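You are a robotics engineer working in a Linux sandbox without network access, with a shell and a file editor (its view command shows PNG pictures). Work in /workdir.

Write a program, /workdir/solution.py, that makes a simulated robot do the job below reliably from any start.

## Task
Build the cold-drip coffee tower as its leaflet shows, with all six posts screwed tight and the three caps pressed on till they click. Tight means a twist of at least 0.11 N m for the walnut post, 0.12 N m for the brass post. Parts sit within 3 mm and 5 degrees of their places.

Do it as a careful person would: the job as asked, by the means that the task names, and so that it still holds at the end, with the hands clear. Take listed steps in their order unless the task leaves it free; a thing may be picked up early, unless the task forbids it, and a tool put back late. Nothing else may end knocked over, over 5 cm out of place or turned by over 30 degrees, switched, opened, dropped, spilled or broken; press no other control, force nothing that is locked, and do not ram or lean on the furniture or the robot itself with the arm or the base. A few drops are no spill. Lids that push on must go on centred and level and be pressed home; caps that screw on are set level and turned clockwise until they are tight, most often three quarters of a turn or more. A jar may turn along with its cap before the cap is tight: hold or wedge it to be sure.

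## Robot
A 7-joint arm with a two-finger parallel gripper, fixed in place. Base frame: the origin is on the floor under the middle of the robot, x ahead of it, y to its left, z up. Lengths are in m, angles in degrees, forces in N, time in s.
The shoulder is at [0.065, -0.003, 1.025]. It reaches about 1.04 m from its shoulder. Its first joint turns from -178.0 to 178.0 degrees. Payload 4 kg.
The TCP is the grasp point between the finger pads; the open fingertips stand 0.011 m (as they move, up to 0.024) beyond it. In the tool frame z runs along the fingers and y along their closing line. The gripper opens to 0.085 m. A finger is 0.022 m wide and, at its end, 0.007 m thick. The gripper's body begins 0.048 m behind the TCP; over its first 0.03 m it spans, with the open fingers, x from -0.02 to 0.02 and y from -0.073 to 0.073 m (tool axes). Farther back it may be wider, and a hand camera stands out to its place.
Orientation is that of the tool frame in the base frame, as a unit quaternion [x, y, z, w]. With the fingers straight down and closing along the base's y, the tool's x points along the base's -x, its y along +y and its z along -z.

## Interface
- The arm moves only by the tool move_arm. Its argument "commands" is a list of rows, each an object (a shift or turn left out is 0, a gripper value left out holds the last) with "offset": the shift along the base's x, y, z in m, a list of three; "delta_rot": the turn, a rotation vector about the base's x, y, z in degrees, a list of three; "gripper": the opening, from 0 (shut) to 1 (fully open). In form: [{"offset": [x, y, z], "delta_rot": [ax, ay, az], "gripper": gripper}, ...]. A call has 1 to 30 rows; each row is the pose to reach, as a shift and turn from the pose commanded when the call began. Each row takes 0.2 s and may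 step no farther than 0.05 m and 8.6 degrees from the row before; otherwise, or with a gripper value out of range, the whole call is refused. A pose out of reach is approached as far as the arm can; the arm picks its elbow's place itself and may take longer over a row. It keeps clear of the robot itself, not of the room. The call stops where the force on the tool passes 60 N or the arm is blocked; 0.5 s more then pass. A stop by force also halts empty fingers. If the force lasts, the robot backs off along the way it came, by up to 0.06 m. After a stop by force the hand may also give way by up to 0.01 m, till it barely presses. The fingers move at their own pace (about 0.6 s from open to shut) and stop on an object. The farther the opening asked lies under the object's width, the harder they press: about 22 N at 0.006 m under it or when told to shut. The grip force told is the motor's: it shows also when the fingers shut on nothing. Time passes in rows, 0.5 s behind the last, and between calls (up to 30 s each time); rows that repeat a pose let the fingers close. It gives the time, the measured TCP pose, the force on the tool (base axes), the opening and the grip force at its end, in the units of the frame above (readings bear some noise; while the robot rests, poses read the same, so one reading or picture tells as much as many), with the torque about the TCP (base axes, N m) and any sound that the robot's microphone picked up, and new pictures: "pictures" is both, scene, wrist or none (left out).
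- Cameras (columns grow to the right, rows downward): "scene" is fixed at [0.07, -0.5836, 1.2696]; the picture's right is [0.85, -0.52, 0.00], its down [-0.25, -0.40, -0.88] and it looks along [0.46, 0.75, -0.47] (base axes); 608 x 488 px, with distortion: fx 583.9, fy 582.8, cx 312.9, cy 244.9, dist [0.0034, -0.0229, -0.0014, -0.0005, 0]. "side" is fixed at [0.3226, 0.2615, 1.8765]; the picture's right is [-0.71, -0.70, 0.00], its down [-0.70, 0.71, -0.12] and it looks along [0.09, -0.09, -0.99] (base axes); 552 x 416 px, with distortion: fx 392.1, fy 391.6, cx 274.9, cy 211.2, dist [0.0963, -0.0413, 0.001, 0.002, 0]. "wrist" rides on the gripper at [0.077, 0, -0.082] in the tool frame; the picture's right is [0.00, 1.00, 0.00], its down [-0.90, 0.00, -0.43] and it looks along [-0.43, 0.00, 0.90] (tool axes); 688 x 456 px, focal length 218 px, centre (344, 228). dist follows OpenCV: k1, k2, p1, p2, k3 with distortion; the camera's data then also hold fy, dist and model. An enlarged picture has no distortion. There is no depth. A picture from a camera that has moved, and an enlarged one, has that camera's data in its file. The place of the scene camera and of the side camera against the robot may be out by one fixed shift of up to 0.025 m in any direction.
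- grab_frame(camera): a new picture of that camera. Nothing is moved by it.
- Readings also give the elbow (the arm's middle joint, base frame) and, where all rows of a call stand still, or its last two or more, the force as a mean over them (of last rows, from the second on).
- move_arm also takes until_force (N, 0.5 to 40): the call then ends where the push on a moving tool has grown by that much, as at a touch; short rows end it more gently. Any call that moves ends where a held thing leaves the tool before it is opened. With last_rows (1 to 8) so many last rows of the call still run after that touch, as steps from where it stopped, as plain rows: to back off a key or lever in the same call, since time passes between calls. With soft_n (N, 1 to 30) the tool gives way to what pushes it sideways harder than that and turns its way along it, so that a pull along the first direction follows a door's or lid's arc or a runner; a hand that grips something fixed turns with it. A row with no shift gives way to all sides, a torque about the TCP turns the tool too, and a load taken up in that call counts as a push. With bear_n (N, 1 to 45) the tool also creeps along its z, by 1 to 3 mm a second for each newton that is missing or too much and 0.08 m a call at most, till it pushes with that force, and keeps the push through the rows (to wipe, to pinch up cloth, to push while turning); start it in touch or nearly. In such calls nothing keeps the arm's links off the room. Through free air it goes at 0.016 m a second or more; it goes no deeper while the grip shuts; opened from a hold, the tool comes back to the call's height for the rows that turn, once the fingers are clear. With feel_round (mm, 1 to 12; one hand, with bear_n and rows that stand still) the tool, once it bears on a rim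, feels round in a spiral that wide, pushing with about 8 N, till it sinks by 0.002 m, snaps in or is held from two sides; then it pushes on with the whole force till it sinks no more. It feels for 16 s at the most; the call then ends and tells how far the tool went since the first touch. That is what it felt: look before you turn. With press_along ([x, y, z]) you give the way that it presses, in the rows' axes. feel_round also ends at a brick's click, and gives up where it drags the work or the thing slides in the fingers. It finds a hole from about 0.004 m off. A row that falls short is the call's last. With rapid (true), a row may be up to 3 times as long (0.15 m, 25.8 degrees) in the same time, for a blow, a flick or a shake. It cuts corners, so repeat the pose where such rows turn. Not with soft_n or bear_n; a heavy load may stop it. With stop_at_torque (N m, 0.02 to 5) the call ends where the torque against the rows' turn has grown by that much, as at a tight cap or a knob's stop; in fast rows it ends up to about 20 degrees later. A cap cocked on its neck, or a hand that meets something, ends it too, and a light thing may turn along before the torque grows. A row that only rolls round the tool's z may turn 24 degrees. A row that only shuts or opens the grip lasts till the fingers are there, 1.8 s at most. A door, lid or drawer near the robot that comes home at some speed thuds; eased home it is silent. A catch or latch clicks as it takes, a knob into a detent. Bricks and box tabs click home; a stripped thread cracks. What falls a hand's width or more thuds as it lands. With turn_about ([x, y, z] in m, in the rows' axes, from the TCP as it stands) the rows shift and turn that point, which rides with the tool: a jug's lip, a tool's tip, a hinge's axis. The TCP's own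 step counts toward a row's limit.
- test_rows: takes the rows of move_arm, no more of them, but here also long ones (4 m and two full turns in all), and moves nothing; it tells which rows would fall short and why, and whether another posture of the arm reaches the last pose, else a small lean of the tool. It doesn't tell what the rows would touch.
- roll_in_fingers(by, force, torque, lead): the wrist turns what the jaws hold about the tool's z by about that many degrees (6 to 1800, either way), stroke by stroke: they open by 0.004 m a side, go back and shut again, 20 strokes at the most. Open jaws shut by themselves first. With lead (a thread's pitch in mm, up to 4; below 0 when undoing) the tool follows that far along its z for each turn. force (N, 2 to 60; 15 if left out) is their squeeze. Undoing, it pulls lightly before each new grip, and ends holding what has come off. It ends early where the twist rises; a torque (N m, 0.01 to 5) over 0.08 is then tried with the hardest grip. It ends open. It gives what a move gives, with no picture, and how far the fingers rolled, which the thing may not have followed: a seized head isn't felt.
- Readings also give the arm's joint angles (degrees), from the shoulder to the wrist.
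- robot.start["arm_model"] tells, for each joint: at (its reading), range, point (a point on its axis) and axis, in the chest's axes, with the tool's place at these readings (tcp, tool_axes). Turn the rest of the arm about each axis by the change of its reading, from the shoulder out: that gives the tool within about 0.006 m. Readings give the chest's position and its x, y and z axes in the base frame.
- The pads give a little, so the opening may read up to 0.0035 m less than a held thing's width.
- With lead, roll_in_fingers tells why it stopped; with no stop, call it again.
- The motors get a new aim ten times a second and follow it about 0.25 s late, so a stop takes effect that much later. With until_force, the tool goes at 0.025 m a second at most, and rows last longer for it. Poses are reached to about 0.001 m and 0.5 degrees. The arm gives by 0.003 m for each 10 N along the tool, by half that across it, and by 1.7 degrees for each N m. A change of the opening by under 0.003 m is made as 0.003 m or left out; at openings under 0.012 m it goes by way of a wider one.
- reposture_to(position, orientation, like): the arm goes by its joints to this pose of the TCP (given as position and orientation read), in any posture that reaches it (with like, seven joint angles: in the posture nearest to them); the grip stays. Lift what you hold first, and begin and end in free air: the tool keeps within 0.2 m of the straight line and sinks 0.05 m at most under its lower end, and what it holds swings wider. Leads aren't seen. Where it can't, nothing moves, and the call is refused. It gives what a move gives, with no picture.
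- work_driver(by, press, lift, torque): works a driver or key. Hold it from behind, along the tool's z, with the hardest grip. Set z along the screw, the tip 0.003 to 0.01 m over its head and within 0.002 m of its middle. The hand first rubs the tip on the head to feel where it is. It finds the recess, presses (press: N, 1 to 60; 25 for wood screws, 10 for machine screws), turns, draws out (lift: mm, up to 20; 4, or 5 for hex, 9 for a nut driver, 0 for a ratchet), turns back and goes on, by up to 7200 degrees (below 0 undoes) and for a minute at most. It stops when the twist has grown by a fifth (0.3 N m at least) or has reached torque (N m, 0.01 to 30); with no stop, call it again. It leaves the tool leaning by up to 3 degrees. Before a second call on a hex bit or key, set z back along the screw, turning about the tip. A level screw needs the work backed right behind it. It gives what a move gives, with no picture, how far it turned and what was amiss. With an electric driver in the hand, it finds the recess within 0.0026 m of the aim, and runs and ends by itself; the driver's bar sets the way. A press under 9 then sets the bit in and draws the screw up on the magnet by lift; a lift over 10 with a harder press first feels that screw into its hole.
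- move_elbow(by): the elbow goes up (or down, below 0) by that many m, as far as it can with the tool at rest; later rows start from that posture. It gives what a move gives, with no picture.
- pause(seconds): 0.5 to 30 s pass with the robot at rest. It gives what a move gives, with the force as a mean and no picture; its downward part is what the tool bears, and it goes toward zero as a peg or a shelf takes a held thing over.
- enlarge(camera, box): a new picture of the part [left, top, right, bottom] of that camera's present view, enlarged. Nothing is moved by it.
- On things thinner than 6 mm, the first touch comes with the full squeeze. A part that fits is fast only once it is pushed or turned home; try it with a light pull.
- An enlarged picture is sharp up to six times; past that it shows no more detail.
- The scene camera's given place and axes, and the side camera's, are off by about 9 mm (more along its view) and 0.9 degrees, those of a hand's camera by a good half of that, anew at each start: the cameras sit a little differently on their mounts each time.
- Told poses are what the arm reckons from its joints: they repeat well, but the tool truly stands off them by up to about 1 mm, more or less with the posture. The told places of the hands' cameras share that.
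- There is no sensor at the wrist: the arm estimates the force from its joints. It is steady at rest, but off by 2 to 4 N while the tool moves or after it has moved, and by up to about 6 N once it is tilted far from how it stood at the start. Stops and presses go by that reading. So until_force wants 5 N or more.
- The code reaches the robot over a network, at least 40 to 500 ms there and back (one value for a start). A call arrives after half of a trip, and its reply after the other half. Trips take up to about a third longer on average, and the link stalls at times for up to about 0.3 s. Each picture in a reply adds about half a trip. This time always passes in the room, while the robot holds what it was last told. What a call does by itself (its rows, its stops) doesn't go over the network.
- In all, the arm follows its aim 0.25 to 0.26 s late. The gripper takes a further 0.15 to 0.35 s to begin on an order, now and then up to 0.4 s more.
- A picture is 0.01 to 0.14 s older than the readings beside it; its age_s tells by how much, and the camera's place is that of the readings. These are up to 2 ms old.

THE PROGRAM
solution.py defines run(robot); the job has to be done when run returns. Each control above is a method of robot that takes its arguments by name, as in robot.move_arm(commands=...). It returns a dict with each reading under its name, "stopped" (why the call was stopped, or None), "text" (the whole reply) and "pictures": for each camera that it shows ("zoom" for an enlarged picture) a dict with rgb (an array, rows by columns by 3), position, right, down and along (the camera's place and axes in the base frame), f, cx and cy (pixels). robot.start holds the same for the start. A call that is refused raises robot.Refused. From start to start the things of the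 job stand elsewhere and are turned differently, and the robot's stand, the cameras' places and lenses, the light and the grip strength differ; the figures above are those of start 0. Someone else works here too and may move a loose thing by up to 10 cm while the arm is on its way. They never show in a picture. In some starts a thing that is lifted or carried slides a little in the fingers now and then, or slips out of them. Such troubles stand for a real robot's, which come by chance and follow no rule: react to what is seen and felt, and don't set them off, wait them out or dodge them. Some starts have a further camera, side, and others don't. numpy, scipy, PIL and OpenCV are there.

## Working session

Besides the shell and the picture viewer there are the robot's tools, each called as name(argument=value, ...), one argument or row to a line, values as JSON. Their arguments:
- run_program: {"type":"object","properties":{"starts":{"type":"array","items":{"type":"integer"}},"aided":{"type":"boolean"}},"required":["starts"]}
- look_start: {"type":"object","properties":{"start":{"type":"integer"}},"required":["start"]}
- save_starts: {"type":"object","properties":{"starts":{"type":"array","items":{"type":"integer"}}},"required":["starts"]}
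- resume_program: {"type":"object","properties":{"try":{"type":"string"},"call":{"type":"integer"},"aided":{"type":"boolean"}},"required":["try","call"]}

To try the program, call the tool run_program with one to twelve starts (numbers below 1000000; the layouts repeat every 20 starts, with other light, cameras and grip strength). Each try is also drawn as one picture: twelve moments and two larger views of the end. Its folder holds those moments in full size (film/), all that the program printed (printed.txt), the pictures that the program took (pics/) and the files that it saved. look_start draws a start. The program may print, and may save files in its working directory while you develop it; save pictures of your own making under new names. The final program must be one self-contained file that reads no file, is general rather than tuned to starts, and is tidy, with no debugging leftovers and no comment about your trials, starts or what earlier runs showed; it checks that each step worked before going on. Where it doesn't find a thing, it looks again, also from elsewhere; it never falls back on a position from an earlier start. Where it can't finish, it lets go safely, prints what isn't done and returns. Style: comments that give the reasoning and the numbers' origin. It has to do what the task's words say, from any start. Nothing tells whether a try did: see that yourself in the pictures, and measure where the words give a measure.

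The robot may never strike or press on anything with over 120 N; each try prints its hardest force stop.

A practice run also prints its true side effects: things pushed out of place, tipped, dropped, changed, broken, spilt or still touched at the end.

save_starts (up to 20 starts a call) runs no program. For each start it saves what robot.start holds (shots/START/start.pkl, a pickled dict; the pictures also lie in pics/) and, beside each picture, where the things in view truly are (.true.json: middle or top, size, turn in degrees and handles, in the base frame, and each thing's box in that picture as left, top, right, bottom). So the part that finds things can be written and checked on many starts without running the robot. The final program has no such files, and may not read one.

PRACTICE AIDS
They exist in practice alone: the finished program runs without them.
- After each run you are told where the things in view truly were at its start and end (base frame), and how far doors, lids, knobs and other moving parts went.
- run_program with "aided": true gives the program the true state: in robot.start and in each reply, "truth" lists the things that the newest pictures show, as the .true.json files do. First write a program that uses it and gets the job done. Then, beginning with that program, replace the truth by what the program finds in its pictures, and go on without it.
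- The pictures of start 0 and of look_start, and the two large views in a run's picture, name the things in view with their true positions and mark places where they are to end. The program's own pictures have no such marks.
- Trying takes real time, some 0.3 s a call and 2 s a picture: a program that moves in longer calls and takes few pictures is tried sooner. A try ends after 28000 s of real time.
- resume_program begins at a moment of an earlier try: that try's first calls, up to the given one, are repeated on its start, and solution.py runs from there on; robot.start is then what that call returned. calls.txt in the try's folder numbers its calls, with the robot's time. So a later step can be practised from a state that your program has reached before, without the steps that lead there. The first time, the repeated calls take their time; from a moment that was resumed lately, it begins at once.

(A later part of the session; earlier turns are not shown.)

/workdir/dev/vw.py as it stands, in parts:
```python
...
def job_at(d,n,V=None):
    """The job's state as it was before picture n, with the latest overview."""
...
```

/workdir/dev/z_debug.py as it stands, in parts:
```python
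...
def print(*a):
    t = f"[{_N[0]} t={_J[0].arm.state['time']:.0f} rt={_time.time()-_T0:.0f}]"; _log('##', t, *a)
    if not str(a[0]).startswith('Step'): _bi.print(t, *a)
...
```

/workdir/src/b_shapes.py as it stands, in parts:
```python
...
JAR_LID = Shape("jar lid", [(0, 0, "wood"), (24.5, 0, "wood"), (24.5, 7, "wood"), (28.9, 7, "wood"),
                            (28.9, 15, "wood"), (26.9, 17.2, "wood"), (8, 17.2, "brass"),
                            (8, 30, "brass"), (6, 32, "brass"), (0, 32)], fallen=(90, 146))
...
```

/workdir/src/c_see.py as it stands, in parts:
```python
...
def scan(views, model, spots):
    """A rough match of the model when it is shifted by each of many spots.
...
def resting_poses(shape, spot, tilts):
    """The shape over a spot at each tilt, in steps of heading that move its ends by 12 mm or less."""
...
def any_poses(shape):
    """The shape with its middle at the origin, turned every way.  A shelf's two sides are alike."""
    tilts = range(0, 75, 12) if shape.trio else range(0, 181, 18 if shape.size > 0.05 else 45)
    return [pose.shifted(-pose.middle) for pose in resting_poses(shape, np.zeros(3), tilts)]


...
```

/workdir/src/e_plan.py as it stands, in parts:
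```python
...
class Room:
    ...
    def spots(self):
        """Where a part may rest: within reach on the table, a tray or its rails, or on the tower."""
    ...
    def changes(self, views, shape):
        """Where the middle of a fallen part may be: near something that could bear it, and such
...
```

run_program(
  starts=[95,99,92,88],
  aided=true,
)

```text
start 95: the program ran to its end; ended at 2052 s after 552 calls; force stops 0; side effects: none; picture: runs/014_start95/film.png
truly, at the start (base frame, m): tower base middle [0.62, 0.15, 0.767], turned -90.0 degrees; ring shelf middle [0.568, -0.04, 0.771], turned -90.0 degrees; ring shelf middle [0.74, -0.04, 0.771], turned -90.0 degrees; blue-banded beaker middle [0.824, 0.294, 0.785], turned 9.0 degrees; beaker lid middle [0.54, -0.163, 0.766], turned -90.0 degrees; steel filter cup middle [0.685, 0.295, 0.793], turned -90.0 degrees; drip screen middle [0.63, -0.163, 0.799], turned -90.0 degrees; amber water jar middle [0.685, 0.37, 0.805], turned -90.0 degrees; jar lid middle [0.725, -0.163, 0.774], turned -90.0 degrees; walnut post middle [0.515, 0.465, 0.823], turned -90.0 degrees; brass post middle [0.58, 0.465, 0.819], turned -90.0 degrees; post cap middle [0.761, 0.346, 0.76], turned -45.0 degrees; walnut post middle [0.515, 0.405, 0.823], turned -90.0 degrees; brass post middle [0.58, 0.405, 0.819], turned -90.0 degrees; post cap middle [0.565, 0.29, 0.768], turned 0.0 degrees; walnut post middle [0.515, 0.345, 0.823], turned -90.0 degrees
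truly, at the end (base frame, m): tower base middle [0.633, 0.113, 0.771], turned -85.0 degrees; ring shelf middle [0.633, 0.12, 0.889], turned -85.0 degrees; ring shelf middle [0.634, 0.127, 1.004], turned -84.0 degrees; blue-banded beaker middle [0.633, 0.116, 0.811], turned 43.0 degrees; beaker lid middle [0.632, 0.119, 0.848], turned -25.0 degrees; steel filter cup middle [0.634, 0.122, 0.903], turned -130.0 degrees; drip screen middle [0.633, 0.124, 0.914], turned -50.0 degrees; amber water jar middle [0.52, -0.303, 0.781], turned 174.0 degrees; jar lid middle [0.725, -0.163, 0.774], turned -90.0 degrees; walnut post middle [0.607, 0.062, 0.844], turned -92.0 degrees; brass post middle [0.607, 0.068, 0.958], turned -130.0 degrees; post cap middle [0.62, 0.291, 0.768], turned -26.0 degrees; walnut post middle [0.597, 0.167, 0.838], turned -152.0 degrees; brass post middle [0.597, 0.173, 0.953], turned -120.0 degrees; post cap middle [0.722, 0.059, 0.76], turned 93.0 degrees; walnut post middle [0.693, 0.123, 0.841], turned -126.0 degrees
[285 t=1253 rt=1804]   (let go on purpose: cap)
[364 t=1508 rt=2164]   (let go on purpose: cap)
[420 t=1671 rt=2417]   (let go on purpose: jar)
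[447 t=1742 rt=2521]   the jar is not where it was seen
[490 t=1889 rt=2987]   the jar is not where it was seen
[510 t=1932 rt=3065]   the base is not to be seen
[530 t=1980 rt=3128]   the base is not to be seen
[550 t=2024 rt=3217]   the base is not to be seen
[550 t=2024 rt=3217] Giving up, as 6 attempts have failed.  Not done: jar, jar lid

start 99: the program ran to its end; ended at 2240 s after 591 calls; force stops 0; side effects: none; picture: runs/014_start99/film.png
truly, at the start (base frame, m): tower base middle [0.57, 0.1, 0.767], turned -90.0 degrees; ring shelf middle [0.518, -0.09, 0.771], turned -90.0 degrees; ring shelf middle [0.69, -0.09, 0.771], turned -90.0 degrees; blue-banded beaker middle [0.722, 0.37, 0.788], turned 155.0 degrees; beaker lid middle [0.49, -0.213, 0.766], turned -90.0 degrees; steel filter cup middle [0.635, 0.245, 0.793], turned -90.0 degrees; drip screen middle [0.58, -0.213, 0.799], turned -90.0 degrees; amber water jar middle [0.635, 0.32, 0.805], turned -90.0 degrees; jar lid middle [0.675, -0.213, 0.774], turned -90.0 degrees; walnut post middle [0.465, 0.415, 0.823], turned -90.0 degrees; brass post middle [0.53, 0.415, 0.819], turned -90.0 degrees; post cap middle [0.75, 0.164, 0.76], turned 162.0 degrees; walnut post middle [0.465, 0.355, 0.823], turned -90.0 degrees; brass post middle [0.53, 0.355, 0.819], turned -90.0 degrees; post cap middle [0.515, 0.24, 0.768], turned 0.0 degrees; walnut post middle [0.465, 0.295, 0.823], turned -90.0 degrees
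truly, at the end (base frame, m): tower base middle [0.57, 0.1, 0.767], turned -90.0 degrees; ring shelf middle [0.571, 0.1, 0.885], turned -90.0 degrees; ring shelf middle [0.571, 0.099, 1.0], turned -90.0 degrees; blue-banded beaker middle [0.571, 0.1, 0.807], turned 156.0 degrees; beaker lid middle [0.571, 0.1, 0.843], turned -30.0 degrees; steel filter cup middle [0.571, 0.1, 0.899], turned -134.0 degrees; drip screen middle [0.57, 0.1, 0.91], turned -38.0 degrees; amber water jar middle [0.571, 0.1, 1.012], turned -120.0 degrees; jar lid middle [0.571, 0.1, 1.069], turned -61.0 degrees; walnut post middle [0.54, 0.047, 0.837], turned -97.0 degrees; brass post middle [0.54, 0.047, 0.951], turned -148.0 degrees; post cap middle [0.54, 0.047, 1.016], turned 148.0 degrees; walnut post middle [0.54, 0.153, 0.837], turned -156.0 degrees; brass post middle [0.54, 0.153, 0.951], turned -126.0 degrees; post cap middle [0.631, 0.1, 1.016], turned -160.0 degrees; walnut post middle [0.631, 0.1, 0.837], turned -131.0 degrees
[135 t=623 rt=920]   (let go on purpose: shelf)
[167 t=717 rt=1048]   the part slipped out of the fingers
[231 t=894 rt=1289]   (let go on purpose: drip screen)
[280 t=1023 rt=1445]   (let go on purpose: brass post)
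[429 t=1708 rt=2455]   (let go on purpose: cap)
[589 t=2234 rt=3409] The tower is built.

start 92: the program ran to its end; ended at 1814 s after 432 calls; force stops 0; side effects: drip high0 on the floor; picture: runs/014_start92/film.png
truly, at the start (base frame, m): tower base middle [0.52, 0.1, 0.767], turned -90.0 degrees; ring shelf middle [0.468, -0.09, 0.771], turned -90.0 degrees; ring shelf middle [0.64, -0.09, 0.771], turned -90.0 degrees; blue-banded beaker middle [0.721, 0.325, 0.785], turned 86.0 degrees; beaker lid middle [0.44, -0.213, 0.766], turned -90.0 degrees; steel filter cup middle [0.585, 0.245, 0.793], turned -90.0 degrees; drip screen middle [0.53, -0.213, 0.799], turned -90.0 degrees; amber water jar middle [0.585, 0.32, 0.805], turned -90.0 degrees; jar lid middle [0.625, -0.213, 0.774], turned -90.0 degrees; walnut post middle [0.415, 0.415, 0.823], turned -90.0 degrees; brass post middle [0.48, 0.415, 0.819], turned -90.0 degrees; post cap middle [0.658, 0.278, 0.759], turned -80.0 degrees; walnut post middle [0.415, 0.355, 0.823], turned -90.0 degrees; brass post middle [0.48, 0.355, 0.819], turned -90.0 degrees; post cap middle [0.461, 0.227, 0.768], turned -123.0 degrees; walnut post middle [0.415, 0.295, 0.823], turned -90.0 degrees
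truly, at the end (base frame, m): tower base middle [0.521, 0.1, 0.767], turned -90.0 degrees; ring shelf middle [0.521, 0.1, 0.885], turned -90.0 degrees; ring shelf middle [0.64, -0.09, 0.771], turned -90.0 degrees; blue-banded beaker middle [0.521, 0.099, 0.807], turned 72.0 degrees; beaker lid middle [0.522, 0.099, 0.843], turned -30.0 degrees; steel filter cup middle [0.522, 0.101, 0.899], turned -135.0 degrees; drip screen middle [0.521, 0.101, 0.911], turned -45.0 degrees; amber water jar middle [0.585, 0.32, 0.805], turned -90.0 degrees; jar lid middle [0.625, -0.213, 0.774], turned -90.0 degrees; walnut post middle [0.49, 0.047, 0.837], turned -99.0 degrees; brass post middle [0.352, 0.249, 0.009], turned 142.0 degrees; post cap middle [0.658, 0.278, 0.759], turned -80.0 degrees; walnut post middle [0.49, 0.153, 0.837], turned -165.0 degrees; brass post middle [0.49, 0.153, 0.951], turned -133.0 degrees; post cap middle [0.461, 0.227, 0.768], turned -123.0 degrees; walnut post middle [0.582, 0.099, 0.837], turned -133.0 degrees
[180 t=744 rt=1082]   (let go on purpose: brass post)
[289 t=1238 rt=1780]   (let go on purpose: brass post)
[317 t=1317 rt=2031]   no brass post is to be seen
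[345 t=1431 rt=2334]   no brass post is to be seen
[373 t=1545 rt=2682]   no brass post is to be seen
[400 t=1658 rt=3135]   no brass post is to be seen
[429 t=1776 rt=3447]   no brass post is to be seen
[429 t=1776 rt=3447] Giving up, as 6 attempts have failed.  Not done: brass post, shelf, cap, cap, cap, jar, jar lid

start 88: the program ran to its end; ended at 2461 s after 592 calls; force stops 0; side effects: none; picture: runs/014_start88/film.png
truly, at the start (base frame, m): tower base middle [0.57, 0.1, 0.767], turned -90.0 degrees; ring shelf middle [0.518, -0.09, 0.771], turned -90.0 degrees; ring shelf middle [0.69, -0.09, 0.771], turned -90.0 degrees; blue-banded beaker middle [0.605, 0.475, 0.79], turned 103.0 degrees; beaker lid middle [0.49, -0.213, 0.766], turned -90.0 degrees; steel filter cup middle [0.635, 0.245, 0.793], turned -90.0 degrees; drip screen middle [0.58, -0.213, 0.799], turned -90.0 degrees; amber water jar middle [0.635, 0.32, 0.805], turned -90.0 degrees; jar lid middle [0.761, 0.086, 0.766], turned 157.0 degrees; walnut post middle [0.465, 0.415, 0.823], turned -90.0 degrees; brass post middle [0.53, 0.415, 0.819], turned -90.0 degrees; post cap middle [0.723, 0.239, 0.76], turned -137.0 degrees; walnut post middle [0.465, 0.355, 0.823], turned -90.0 degrees; brass post middle [0.53, 0.355, 0.819], turned -90.0 degrees; post cap middle [0.515, 0.228, 0.768], turned 84.0 degrees; walnut post middle [0.465, 0.295, 0.823], turned -90.0 degrees
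truly, at the end (base frame, m): tower base middle [0.571, 0.099, 0.767], turned -90.0 degrees; ring shelf middle [0.571, 0.099, 0.885], turned -90.0 degrees; ring shelf middle [0.572, 0.099, 1.0], turned -90.0 degrees; blue-banded beaker middle [0.571, 0.099, 0.807], turned 44.0 degrees; beaker lid middle [0.572, 0.099, 0.843], turned -30.0 degrees; steel filter cup middle [0.572, 0.1, 0.899], turned -135.0 degrees; drip screen middle [0.572, 0.099, 0.91], turned -40.0 degrees; amber water jar middle [0.572, 0.099, 1.012], turned -120.0 degrees; jar lid middle [0.676, -0.491, 0.472], turned -1.0 degrees; walnut post middle [0.54, 0.047, 0.837], turned -99.0 degrees; brass post middle [0.54, 0.047, 0.951], turned -151.0 degrees; post cap middle [0.54, 0.047, 1.016], turned -179.0 degrees; walnut post middle [0.54, 0.152, 0.837], turned -168.0 degrees; brass post middle [0.54, 0.152, 0.951], turned -132.0 degrees; post cap middle [0.632, 0.1, 1.016], turned 29.0 degrees; walnut post middle [0.632, 0.1, 0.837], turned -129.0 degrees
[79 t=269 rt=532]   the beaker lid does not go into its place
[355 t=1558 rt=2239]   (let go on purpose: cap)
[424 t=1797 rt=2655]   (let go on purpose: jar lid)
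[454 t=1917 rt=3889]   the jar lid is not where it was seen
[492 t=2056 rt=4974]   the jar lid is not where it was seen
[526 t=2191 rt=6114]   the jar lid is not where it was seen
[558 t=2324 rt=7149]   the jar lid is not where it was seen
[589 t=2452 rt=8183]   the jar lid is not where it was seen
[589 t=2452 rt=8183] Giving up, as 6 attempts have failed.  Not done: jar lid
```

```bash
cd /workdir; awk '/Step 12 of/{f=1} f' runs/014_start95/dbg.txt | grep -v '^  [0-9]' | grep -v '^     jar lid' | cut -c1-200 | head -90
```

```text
## [251 t=1138 rt=1649] Step 12 of 17 is done: shelf.
confirm 255 cap@[566.3 290.4 755.9] tilt 0.0 h60 m=0.64 e=0.67
TRANSFER cap@[566.3 290.4 755.9] tilt 0.0 h60 -> cap@[ 682.   151.  1002.9] tilt 0.0 h0 lean 0/0 [ -0.   53.  -45.1] [  0.  100.1  -2.2]
confirm 257 cap@[565.7 290.3 755.9] tilt 0.0 h25 m=0.78 e=0.82
sight 263 held moved [0.5 0.3 0.1] [-0.1  0.1  0. ] goal [ 681.6  151.1 1002.9] moved [-0.4  0.2  0. ] yaw 0.9 e=0.85 p=0.90 tower=0.60
sight 265 held moved [ 0. -0. -0.] [-0.   0.1  0. ] goal [ 681.7  151.  1002.9] moved [ 0.1 -0.1 -0. ] yaw 1.0 e=0.88 p=0.90 tower=0.65
LOWERED cap foot off [ 0.1 -0.1  0.6] tilt 0.2
accept 269 cap [ 0.3 -0.   1.4] tilt 0.1 m=0.66
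## [272 t=1207 rt=1747] Step 13 of 17 is done: cap.
confirm 276 cap@[621.3 290.7 755.9] tilt 0.0 h-43 m=0.70 e=0.71
TRANSFER cap@[621.3 290.7 755.9] tilt 0.0 h-43 -> cap@[ 589.7  202.7 1002.9] tilt 0.0 h0 lean 6/6 [ -5.7  66.8 -57.6] [ 0.5 97.1  4.9]
confirm 279 cap@[621.2 290.3 755.9] tilt 0.0 h143 m=0.81 e=0.83
DROPPED cap near [ 612.8  264.3 1049.8]
LOWERED cap foot off [18.2 48.7 18.4] tilt 2.0
## [285 t=1253 rt=1804]   (let go on purpose: cap)
survey board 2142 tower ('base@[621.  150.2 747.9] tilt 0.0 h0', np.float64(0.6), np.float64(0.6)) 
     jar@[686.4 370.4 756.7] tilt 0.2 h-97 0.57 
     cap@[762.5 346.1 747.8] tilt 5.2 h-168 0.65 
     cap@[617.3 262.  758.2] tilt 0.4 h131 0.69
confirm 310 cap@[617.7 261.1 760.9] tilt 4.3 h90 m=0.70 e=0.73
TRANSFER cap@[617.7 261.1 760.9] tilt 4.3 h90 -> cap@[ 590.   202.7 1002.9] tilt 0.0 h0 lean 22/18 [-18.4  81.6 -50.5] [ 13.  108.6  46.3]
confirm 312 cap@[617.2 266.  760.8] tilt 4.3 h91 m=0.73 e=0.77
sight 318 held moved [-0.5 -0.5  3.4] [-0.2  0.3  0.1] goal [ 589.8  202.9 1002.9] moved [-0.2  0.2  0. ] yaw 0.2 e=0.71 p=0.65 tower=0.57
sight 320 held moved [0.1 0.  0.1] [-0.1  0.3  0. ] goal [ 589.2  203.1 1002.9] moved [-0.5  0.2  0. ] yaw 0.1 e=0.71 p=0.65 tower=0.38
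sight 323 held moved [-1.1 -0.1  0.2] [-0.1  0.3  0. ] goal [ 588.8  203.3 1002.9] moved [-0.4  0.2 -0. ] yaw 0.4 e=0.76 p=0.63 tower=0.39
sight 325 held moved [ 0.8 -0.1  0. ] [-0.1  0.3  0. ] goal [ 589.2  203.4 1002.9] moved [ 0.4  0.1 -0. ] yaw 0.1 e=0.74 p=0.65 tower=0.41
LOWERED cap foot off [ 1.6 -1.2  2.4] tilt 0.6
accept 330 cap [ 1.4 -1.5  2.5] tilt 0.7 m=0.79
## [333 t=1376 rt=1974] Step 14 of 17 is done: cap.
confirm 337 cap@[762.3 346.3 747.9] tilt 0.0 h-43 m=0.64 e=0.69
TRANSFER jar@[686.4 370.4 756.7] tilt 0.2 h-97 -> jar@[ 536.  -272.   747.9] tilt 0.0 h0 lean 6/6 [ 0.1 73.7  0.5] [ 0.  42.7  0. ]
confirm 339 jar@[686.1 370.4 756.7] tilt 0.1 h22 m=0.64 e=0.71
sight 346 held moved [-0.3 -0.6 -0. ] [ 0.1 -0.3  0. ] goal [ 536.  -272.   747.9] moved [0. 0. 0.] yaw 0.0 e=0.68 p=0.76 tower=0.00
sight 348 held moved [ 0.1 -0.1  0. ] [0. 0. 0.] goal [ 536.  -272.   747.9] moved [0. 0. 0.] yaw 0.0 e=0.68 p=0.76 tower=0.00
LOWERED jar foot off [-0.2 -0.1  1. ] tilt 0.3
confirm 356 cap@[762.1 346.4 747.9] tilt 0.0 h23 m=0.69 e=0.78
TRANSFER cap@[762.1 346.4 747.9] tilt 0.0 h23 -> cap@[ 589.5   97.8 1002.9] tilt 0.0 h0 lean 12/12 [ 0.9 68.1 -4.4] [ 1.2 64.  -5.6]
confirm 358 cap@[761.8 346.2 747.9] tilt 0.0 h-116 m=0.64 e=0.68
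DROPPED cap near [727.7 300.8 842.4]
LOWERED cap foot off [ 138.5  203.4 -139.8] tilt 5.5
## [364 t=1508 rt=2164]   (let go on purpose: cap)
survey board 2142 tower ('base@[621.1 150.4 747.9] tilt 0.0 h0', np.float64(0.5), np.float64(0.61)) 
     jar@[ 533.4 -277.5  747.3] tilt 3.8 h72 0.50 
     cap@[728.1 299.1 756.5] tilt 1.5 h178 0.80
TRUTH FOUND cap rel [105.9 148.6  20.1] tilt 0 err 2 tilt 1 cpu 18
confirm 390 cap@[727.7 299.3 755.9] tilt 0.0 h-55 m=0.79 e=0.81
TRANSFER cap@[727.7 299.3 755.9] tilt 0.0 h-55 -> cap@[ 591.1   97.3 1002.9] tilt 0.0 h0 lean 6/6 [ 0.7 69.3 -6.4] [ 0.6 73.6 -5.6]
confirm 392 cap@[727.6 299.1 755.9] tilt 0.0 h-58 m=0.81 e=0.82
sight 398 held moved [0.1 0.  0. ] [0.  0.3 0. ] goal [ 590.4   97.2 1002.9] moved [-0.6 -0.   0. ] yaw 0.7 e=0.80 p=0.87 tower=0.41
sight 400 held moved [-0.6 -0.1 -0.1] [-0.1  0.4 -0. ] goal [ 591.1   96.7 1002.9] moved [ 0.7 -0.5 -0. ] yaw 1.1 e=0.85 p=0.87 tower=0.52
LOWERED cap foot off [-0.8  0.4  0.9] tilt 0.0
accept 404 cap [0.1 0.5 1.5] tilt 0.2 m=0.65
## [407 t=1627 rt=2354] Step 15 of 17 is done: cap.
confirm 411 jar@[ 535.1 -271.9  747.9] tilt 0.0 h-104 m=0.57 e=0.66
TRANSFER jar@[ 535.1 -271.9  747.9] tilt 0.0 h-104 -> jar@[620.6 149.8 962.9] tilt 0.0 h0 lean 0/0 [ 0.  54.2  0.1] [ 0.  91.4 13.2]
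confirm 414 jar@[ 534.7 -271.6  747.9] tilt 0.3 h-39 m=0.66 e=0.75
DROPPED jar near [ 652.4   22.9 1049.4]
LOWERED jar foot off [  21.3 -127.3    0.9] tilt 7.0
## [420 t=1671 rt=2417]   (let go on purpose: jar)
survey board 2142 tower ('base@[621.1 150.4 747.9] tilt 0.0 h0', np.float64(0.6), np.float64(0.64)) 
     jar@[632.7  66.8 757.8] tilt 1.7 h60 0.32
TRUTH FOUND jar rel [ 10.9 -84.4  54.1] tilt 39 err 4 tilt 2 cpu 15
confirm 445 jar@[629.   69.7 762.1] tilt 7.4 h-28 m=0.27 e=0.33
TRANSFER jar@[629.   69.7 762.1] tilt 7.4 h-28 -> jar@[621.1 150.3 962.9] tilt 0.0 h0 lean 29/24 [24.9 83.9 62.9] [23.4 95.3 77.3]
confirm 447 jar@[629.   64.6 762.1] tilt 7.7 h-25 m=0.18 e=0.24
## [447 t=1742 rt=2521]   the jar is not where it was seen
survey board 2142 tower ('base@[621.  150.4 747.9] tilt 0.0 h0', np.float64(0.5), np.float64(0.62)) 
     jar@[629.8  38.3 764.1] tilt 38.2 h83 0.52
confirm 472 jar@[630.1  38.4 763.9] tilt 38.1 h84 m=0.53 e=0.64
TRANSFER jar@[630.1  38.4 763.9] tilt 38.1 h84 -> jar@[ 514.6 -330.5  781.1] tilt 93.0 h79 lean 55/3 [43.2 97.4 63.2] [-3.9 46.7 75.6]
confirm 474 jar@[630.4  35.2 763.8] tilt 38.5 h84 m=0.34 e=0.45
sight 480 held moved [-2.4 -1.6 -3.4] [ 0.1  3.7 -1.7] goal [ 514.6 -330.5  781.1] moved [0. 0. 0.] yaw 0.5 e=0.41 p=0.56 tower=0.00
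sight 482 held moved [ 0.3 -0.2 -0.9] [0.  1.2 0.4] goal [ 514.6 -330.5  781.1] moved [0. 0. 0.] yaw 0.5 e=0.37 p=0.47 tower=0.00
LOWERED jar foot off [ 0.4 -0.5  4.6] tilt 92.9
confirm 490 jar@[ 518.6 -338.7  798.5] tilt 100.5 h83 m=0.14 e=0.19
## [490 t=1889 rt=2987]   the jar is not where it was seen
survey board 2142 tower ('base@[622.6 149.1 747.9] tilt 0.0 h0', np.float64(-2.5), np.float64(0.13)) 
## [510 t=1932 rt=3065]   the base is not to be seen
survey board 2142 tower ('base@[623.5 147.9 747.9] tilt 0.0 h0', np.float64(-3.0), np.float64(0.13)) 
## [530 t=1980 rt=3128]   the base is not to be seen
survey board 2142 tower ('base@[625.1 147.8 747.9] tilt 0.0 h0', np.float64(-2.0), np.float64(0.14)) 
## [550 t=2024 rt=3217]   the base is not to be seen
## [550 t=2024 rt=3217] Giving up, as 6 attempts have failed.  Not done: jar, jar lid
```

View /workdir/runs/014_start95/film.png

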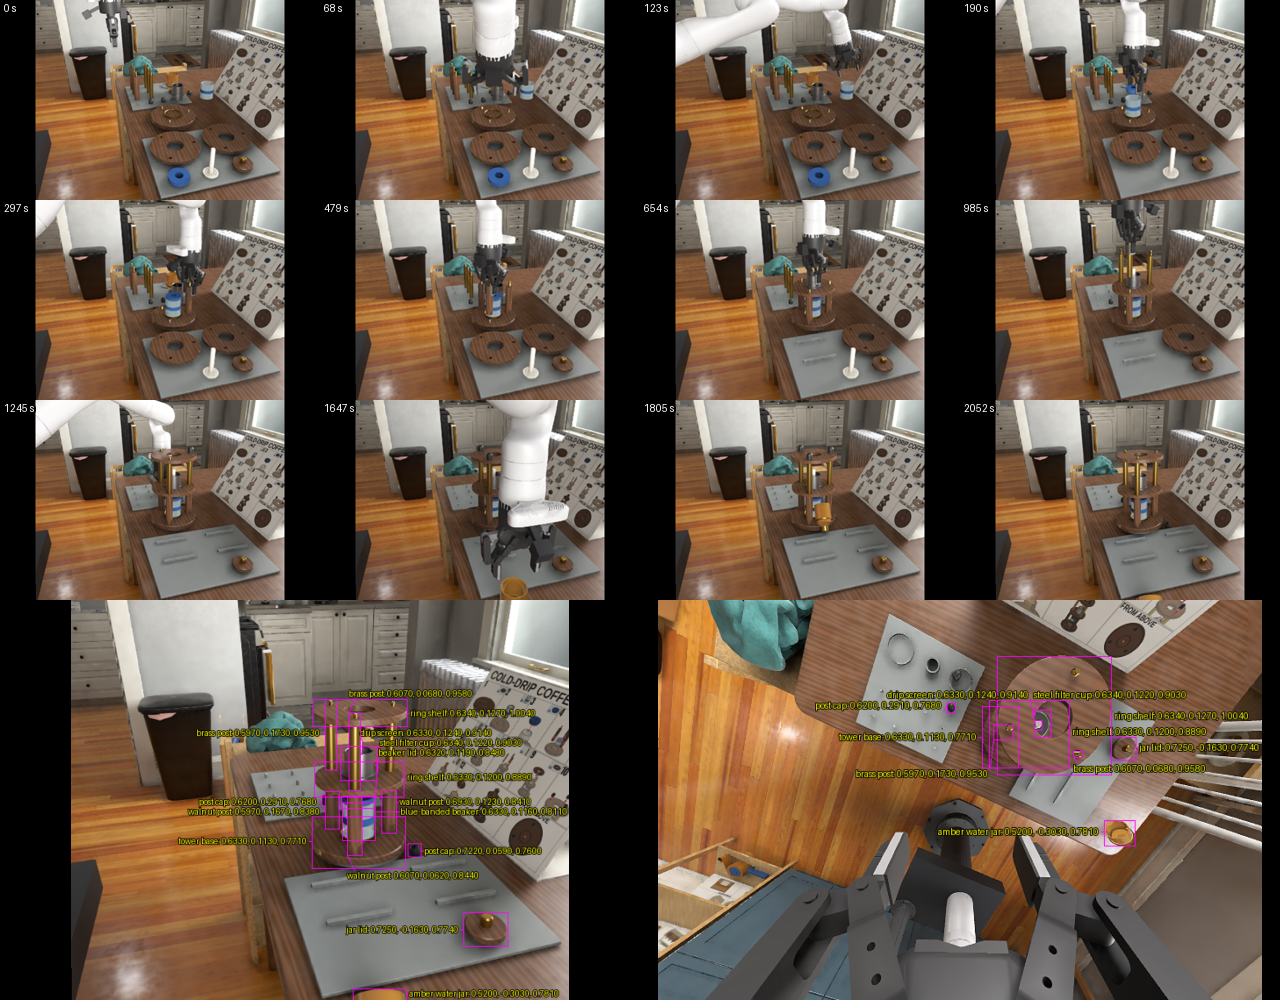

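```bash
cd /workdir; grep -A10 '^confirm 474' runs/014_start95/dbg.txt | cut -c1-220; for s in 99 92 88; do echo == $s; grep -A40 'DROPPED\|slipped\|does not go' runs/014_start$s/dbg.txt | grep '^DROPPED\|^TRUTH\|^##\|^TRANSFER' | grep -v 'Step' | cut -c1-170 | head -24; done; grep -h 'DROPPED\|TRUTH' runs/014_start95/dbg.txt
```

```text
confirm 474 jar@[630.4  35.2 763.8] tilt 38.5 h84 m=0.34 e=0.45
  475 move_a 12 {'until_force': 8} t=1856 p=[638.8  58.7 820.2] e=[-0.   0.2  0.1] F=[ 0.1  1.9 -1.8] w=70.5 j=[-15  74   2  43 -44  99 -63] el=2  
  476 move_a 1  t=1858 p=[638.8  58.8 820.2] e=[-0.   0.3  0.1] F=[-0.4  1.4 -2.3] w=53.9 j=[-15  74   2  43 -44  99 -63] el=3  
  477 move_a 4  t=1859 p=[638.5  57.7 834.9] e=[-0.3 -0.8 -0.2] F=[-0.9  1.4 -3. ] w=53.9 j=[-14  72   3  44 -46 100 -63] el=-1  
  478 move_a 30  t=1867 p=[569.5 -89.6 845.4] e=[-0.3 -0.3  0.4] F=[-0.2  1.8 -4.4] w=53.9 j=[-14  53  16  68 -30  84 -64] el=-38 {'heard': 'pop, pop, pop, thud, thud, thud'} 
  479 move_a 9  t=1870 p=[ 526.6 -271.2  820.2] e=[0.1 0.4 0.2] F=[-3.3 -1.  -2. ] w=53.9 j=[-14  46  26  86 -19  52 -57] el=-72  
sight 480 held moved [-2.4 -1.6 -3.4] [ 0.1  3.7 -1.7] goal [ 514.6 -330.5  781.1] moved [0. 0. 0.] yaw 0.5 e=0.41 p=0.56 tower=0.00
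  481 move_a 2  t=1873 p=[ 525.5 -275.5  801.3] e=[-0.4 -0.6  0.9] F=[-0.9 -0.3 -3.3] w=53.9 j=[-18  48  23  85 -22  52 -55] el=-65  
sight 482 held moved [ 0.3 -0.2 -0.9] [0.  1.2 0.4] goal [ 514.6 -330.5  781.1] moved [0. 0. 0.] yaw 0.5 e=0.37 p=0.47 tower=0.00
  483 move_a 16 {'until_force': 10} t=1875 p=[ 525.9 -275.3  800.4] e=[0. 0. 0.] F=[-1.  -1.5 -0.8] w=53.9 j=[-19  48  23  84 -23  53 -54] el=-63  stopped in row 5: the force on the tool changed by as much as was asked; 
LOWERED jar foot off [ 0.4 -0.5  4.6] tilt 92.9
== 99
DROPPED shelf near [558.2 -25.4 946.3]
## [135 t=623 rt=920]   (let go on purpose: shelf)
TRUTH FOUND shelf rel [ -37.9 -165.8   21.9] tilt 0 err 1 tilt 0 cpu 35
TRANSFER shelf@[533.2 -64.9 765.1] tilt 0.0 h-70 -> shelf@[570.9  99.8 879.1] tilt 0.0 h0 lean 0/0 [  0.   42.6 -43.8] [  0.   61.6 -24. ]
## [167 t=717 rt=1048]   the part slipped out of the fingers
TRANSFER shelf@[535.5 -70.3 765.1] tilt 0.0 h-168 -> shelf@[570.8 100.2 879.1] tilt 0.0 h0 lean 0/0 [  0.   43.  -44.1] [  0.   61.6 -23.9]
DROPPED drip screen near [557.1 -77.3 889.9]
## [231 t=894 rt=1289]   (let go on purpose: drip screen)
TRUTH FOUND drip screen rel [ -14.7 -193.9   49.9] tilt 0 err 1 tilt 0 cpu 20
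TRANSFER drip screen@[555.7 -94.  757.1] tilt 0.0 h92 -> drip screen@[571.6 100.2 868.1] tilt 0.0 h0 lean 0/0 [-0.  51.2  4.3] [ 0.  69.7 -4.2]
DROPPED brass post near [ 635.2  131.3 1023.1]
## [280 t=1023 rt=1445]   (let go on purpose: brass post)
TRANSFER brass post@[633.8 163.2 757.8] tilt 90.0 h30 -> brass post@[ 482.  -390.8  757.8] tilt 90.0 h73 lean 6/6 [ -1.3  75.5 -11.7] [  -8.1   44.7 -101.9]
DROPPED cap near [ 550.3  214.8 1025. ]
## [429 t=1708 rt=2455]   (let go on purpose: cap)
TRUTH FOUND cap rel [-39.8 121.7  17.9] tilt 88 err 6 tilt 2 cpu 19
TRANSFER cap@[523.3 228.8 766.5] tilt 90.0 h-35 -> cap@[ 497.1 -341.6  758.5] tilt 90.0 h73 lean 41/36 [-109.6   34.1   11.8] [28.5 81.7 43. ]
== 92
DROPPED brass post near [576.1 234.5 897.8]
## [180 t=744 rt=1082]   (let go on purpose: brass post)
TRANSFER brass post@[571.7 248.7 777.7] tilt 100.4 h-4 -> brass post@[ 482.  -390.8  757.2] tilt 90.0 h73 lean 16/6 [ 6.6 88.8 23.1] [  -8.2   44.5 -101.8]
DROPPED brass post near [411.9 182.4 972.2]
## [289 t=1238 rt=1780]   (let go on purpose: brass post)
TRUTH MISSED brass post rel [-169.9  149.6 -739.6] tilt 90 err 956 tilt 0 cpu 161
## [317 t=1317 rt=2031]   no brass post is to be seen
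== 88
## [79 t=269 rt=532]   the beaker lid does not go into its place
DROPPED cap near [ 643.9  181.6 1041.4]
## [355 t=1558 rt=2239]   (let go on purpose: cap)
TRUTH FOUND cap rel [92.6 95.7 11.4] tilt 0 err 2 tilt 3 cpu 19
TRANSFER cap@[662.6 192.6 748.6] tilt 0.0 h-15 -> cap@[ 540.2   45.4 1003.6] tilt 0.0 h0 lean 12/12 [ -5.   83.5 -23.7] [ 0.9 95.2  4.5]
DROPPED jar lid near [ 599.8   88.6 1132.8]
## [424 t=1797 rt=2655]   (let go on purpose: jar lid)
TRUTH MISSED jar lid rel [ 105.7 -589.3 -276.6] tilt 144 err 727 tilt 126 cpu 970
## [454 t=1917 rt=3889]   the jar lid is not where it was seen
DROPPED cap near [ 612.8  264.3 1049.8]
DROPPED cap near [727.7 300.8 842.4]
TRUTH FOUND cap rel [105.9 148.6  20.1] tilt 0 err 2 tilt 1 cpu 18
DROPPED jar near [ 652.4   22.9 1049.4]
TRUTH FOUND jar rel [ 10.9 -84.4  54.1] tilt 39 err 4 tilt 2 cpu 15
```

```bash
cd /workdir; export OMP_NUM_THREADS=1 OPENBLAS_NUM_THREADS=1; grep -B34 -A12 'lid does not go' runs/014_start88/dbg.txt | cut -c1-190 | sed 's/j=\[[^]]*\] el=[-0-9]*//'; cd dev; cat > t22.py <<'EOF'
from vw import *
d='/workdir/runs/014_start88'; j=job_at(d,452); r=j.room; r.loose=[t for t in r.loose if t.shape is not JAR_LID]; print(len(j.views))
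import cProfile,pstats
t=time.time(); S=r.changes(j.views,JAR_LID); print(len(S),len(any_poses(JAR_LID)),len(resting_poses(JAR_LID,np.zeros(3),JAR_LID.tilts)),len(r.spots()),time.time()-t)
print(np.histogram(S[:,2],np.arange(.75,1.15,.04))[0])
m=any_poses(JAR_LID)[40]
p=cProfile.Profile(); p.enable(); scan(j.views,m,S); p.disable(); pstats.Stats(p).sort_stats('cumtime').print_stats(8)
EOF
python t22.py | cut -c1-150
```

```text
LOWERED beaker foot off [ 0.4  0.1 -0.3] tilt 0.3
  49 move_a 1  t=173 p=[568.7  99.2 829.6] e=[0. 0. 0.] F=[ 0.2 -1.2  3.8] w=72.2   
  50 move_a 3  t=175 p=[556.6  95.8 884.5] e=[-0.4 -0.5 -0.6] F=[ 1.2 -2.4  0.4] w=72.2   
accept 51 beaker [ 0.6  0.4 -0.3] tilt 0.1 m=0.81
## [51 t=175 rt=369] Step 1 of 17 is done: beaker.
  52 move_a 18  t=180 p=[ 489.3 -213.7  844.8] e=[0.  0.9 0.2] F=[ 1.6 -1.4  1. ] w=72.2   
  54 move_e 0 {'by': 0.2} t=182 p=[ 489.2 -213.8  845.1] e=[0. 0. 0.] F=[ 1.3 -1.3  0.3] w=72.2   
  55 move_a 19  t=187 p=[ 489.8 -215.1  843.9] e=[ 0.5 -0.5 -0.7] F=[ 2.4 -1.6  0.3] w=72.2   
confirm 56 beaker lid@[ 489.6 -214.1  756.6] tilt 0.0 h-143 m=0.82 e=0.82
TRANSFER beaker lid@[ 489.6 -214.1  756.6] tilt 0.0 h-143 -> beaker lid@[570.5  98.7 833.6] tilt 0.0 h0 lean 0/0 [ 0.  39.1 18.5] [ 0.  54.6 -3.8]
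  57 move_a 11  t=197 p=[ 489.3 -213.4  830. ] e=[-0.3  0.7  0.7] F=[-1.2 -0.1  0. ] w=72.2   
confirm 58 beaker lid@[ 489.2 -214.1  756.6] tilt 0.0 h-69 m=0.83 e=0.84
  59 move_a 9 {'until_force': 8} t=201 p=[ 489.2 -214.4  784.8] e=[-0.  -0.3  0.5] F=[ 2.5 -0.8  2.3] w=72.2   
  60 move_a 1  t=202 p=[ 489.5 -214.6  785.4] e=[ 0.3 -0.5  1.1] F=[ 3.1 -0.9  2.9] w=51.1   
  61 move_a 4  t=204 p=[ 489.8 -214.1  799.9] e=[0.6 0.  0.6] F=[-0.2 -1.2 -0.9] w=51.1   
  62 move_a 21  t=210 p=[570.3  98.7 894.2] e=[-0.7 -0.2 -0.2] F=[-1.6 -0.4  0.9] w=51.1   
sight 63 held moved [-1.   0.1 -0.1] [ 0.4 -0.4  0. ] goal [570.4  98.6 833.6] moved [-0.1 -0.1 -0. ] yaw -0.3 e=0.51 p=0.93 tower=0.74
  64 move_a 2  t=214 p=[571.6  99.  874.8] e=[-0.  -0.2  0.5] F=[ 0.7 -1.5  0. ] w=51.1   
sight 65 held moved [ 2.5 -0.3  0.3] [-0.1 -0.2 -0. ] goal [570.3  98.7 833.6] moved [-0.1  0.  -0. ] yaw -0.3 e=0.30 p=0.78 tower=0.75
  66 move_a 19 {'until_force': 10} t=217 p=[569.7  98.  868.8] e=[0. 0. 0.] F=[ 0.5 -0.6  1.7] w=51.1   stopped in row 7: the force on the tool changed by as mu
  67 move_a 2  t=218 p=[568.7  98.  894.1] e=[-1.   0.  -0.5] F=[2.2 0.6 1.1] w=51.1   
sight 68 held moved [1.5 0.1 0.2] [-0.3 -0.4 -0. ] goal [569.6  98.6 833.6] moved [-0.8 -0.   0. ] yaw -0.6 e=0.28 p=0.80 tower=0.70
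  69 move_a 2  t=221 p=[566.9  97.6 875.4] e=[ 0.2 -0.2  0.6] F=[ 0.  -1.3  0. ] w=51.1   
sight 70 held moved [ 0.7 -0.2  0.1] [-0.5 -2.1 -0. ] goal [568.7  98.6 833.6] moved [-0.8 -0.   0. ] yaw -0.9 e=0.37 p=0.78 tower=0.64
  71 move_a 19 {'until_force': 10} t=225 p=[566.1  97.8 869.5] e=[0. 0. 0.] F=[4.1 0.2 1. ] w=51.1   stopped in row 8: the force on the tool changed by as much 
  72 move_a 2 {'bear_n': 10, 'feel_round': 3, 'press_along': [0, 0, -1]} t=242 p=[567.4 102.  867.9] e=[0. 0. 0.] F=[ 0.5 -8.2  8.2] w=51.5   
  73 move_a 2  t=243 p=[565.  106.4 889.3] e=[-2.4  4.4 -5.4] F=[-0.3 -1.8 -0.7] w=51.1   
sight 74 held moved [-0.8  0.8 -0.1] [ 0.2 -0.7  0. ] goal [569.8  98.5 833.6] moved [ 1.1 -0.1 -0. ] yaw -0.3 e=0.25 p=0.81 tower=0.73
  75 move_a 2  t=246 p=[566.1  97.9 875.2] e=[0.6 0.1 0.6] F=[ 1.5 -1.4 -1.1] w=51.1   
sight 76 held moved [ 0.3 -0.1  0.1] [-0.1 -0.8 -0. ] goal [569.3  98.3 833.6] moved [-0.6 -0.2  0. ] yaw -0.7 e=0.36 p=0.82 tower=0.69
  77 move_a 19 {'until_force': 10} t=250 p=[566.8  98.1 867.7] e=[0. 0. 0.] F=[ 2.1 -0.4  0.8] w=51.1   stopped in row 8: the force on the tool changed by as mu
  78 move_a 2 {'bear_n': 10, 'feel_round': 3, 'press_along': [0, 0, -1]} t=267 p=[569.6  96.3 866.6] e=[0. 0. 0.] F=[-0.1  2.7  7.6] w=51.5   
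  79 move_a 2  t=269 p=[568.5  94.3 889.9] e=[-1.1 -2.  -4.7] F=[-0.3 -2.6 -0.1] w=51.1   
LOWERED beaker lid foot off [ 3.6 -3.6 27.2] tilt 1.7
## [79 t=269 rt=532]   the beaker lid does not go into its place
  80 move_a 26  t=278 p=[ 485.  -341.4  802.9] e=[ 0.8 -0.7  0.3] F=[ 0.2 -1.3  1.9] w=51.1   
sight 81 held moved [-0.7 -0.2 -0.1] [-0.2 -0.5 -0. ] goal [ 488.  -344.   748.6] moved [0. 0. 0.] yaw -0.7 e=0.22 p=0.72 tower=0.00
  82 move_a 2  t=281 p=[ 484.7 -341.1  782.3] e=[ 0.3  0.1 -0.2] F=[ 0.1 -0.3  0.3] w=51.1   
sight 83 held moved [-0.5 -0.  -0.1] [-0.2  0.3 -0. ] goal [ 488.  -344.   748.6] moved [0. 0. 0.] yaw -0.7 e=0.24 p=0.75 tower=0.00
  84 move_a 16 {'until_force': 10} t=284 p=[ 485.5 -342.   781.7] e=[0. 0. 0.] F=[ 0.8 -1.   0.4] w=51.1   stopped in row 5: the force on the tool chang
LOWERED beaker lid foot off [ 0.5 -0.2  4.2] tilt 0.2
  85 move_a 1  t=285 p=[ 485.6 -341.9  781.8] e=[0.1 0.1 0.1] F=[ 1.  -1.   0.4] w=72.5   
  86 move_a 3  t=286 p=[ 481.7 -339.6  826.1] e=[-0.6  0.4 -0.4] F=[ 1.9 -1.2 -2.2] w=72.5   
  87 move_a 14  t=290 p=[ 481.8 -339.4 1198.3] e=[ 0.1  0.2 -0.3] F=[ 0.4 -1.1 -0.3] w=72.5   
  88 repost 0  t=295 p=[ 361.6  360.2 1199.1] e=[0. 0. 0.] F=[ 2.3 -1.7 -0.7] w=72.5   
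  89 move_a 5  t=296 p=[ 362.7  359.4 1197.8] e=[ 0.6 -0.6 -0.8] F=[ 1.5 -1.3  0.1] w=72.5   
  91 move_a 10  t=300 p=[ 404.2  492.2 1198.6] e=[ 0.1  0.7 -0. ] F=[ 2.  -1.5  2.2] w=72.5   
12
69456 113 27 107756 5.52707314491272
[19264  7321  9350  9847  6379  7700  6057  2952   586]
         365603 function calls in 5.785 seconds

   Ordered by: cumulative time
   List reduced from 142 to 8 due to restriction <8>

   ncalls  tottime  percall  cumtime  percall filename:lineno(function)
        1    0.583    0.583    5.785    5.785 /workdir/src/c_see.py:266(scan)
      130    0.473    0.004    2.748    0.021 /workdir/src/c_see.py:88(edge_map)
     7211    0.023    0.000    1.715    0.000 /workdir/src/a_head.py:28(norm)
    21954    1.512    0.000    1.512    0.000 {method 'reduce' of 'numpy.ufunc' objects}
     1505    0.258    0.000    0.900    0.001 /workdir/src/c_see.py:68(read)
       88    0.149    0.002    0.845    0.010 /workdir/src/c_see.py:18(edge_strength)
      755    0.032    0.000    0.705    0.001 /workdir/src/c_see.py:125(sees)
```

```bash
cd /workdir; ls; ls dev; wc -l src/*.py; cat dev/mk.sh
```

```text
__pycache__
dev
pics
runs
shots
solution.py
src
start0
__pycache__
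cal1.py
cal2.py
cams.pkl
corr0.npy
ed.py
kin.py
ld.py
lg.py
lib0.py
lib1.py
lib2.py
mech007.py
mk.sh
mock.py
mock0.py
mont.py
prof1.py
sh.py
t1.py
t10.py
t11.py
t12.py
t13.py
t14.py
t15.py
t16.py
t17.py
t18.py
t19.py
t2.py
t20.py
t21.py
t22.py
t3.py
t4.py
t5.py
t6.py
t7.py
t8.py
t9.py
vis0.py
vw.py
z_debug.py
z_drop.py
   68 src/a_head.py
  223 src/b_shapes.py
  398 src/c_see.py
  280 src/d_arm.py
  350 src/e_plan.py
  491 src/f_job.py
 1810 total
#!/bin/sh
# mk.sh            -> final solution.py ; mk.sh d [extra.py] -> with development logging
cd /workdir; cat src/[a-y]_*.py > solution.py
[ -n "$1" ] && cat dev/z_debug.py >> solution.py
[ -n "$2" ] && cat "$2" >> solution.py
python -m py_compile solution.py && wc -l solution.py
```

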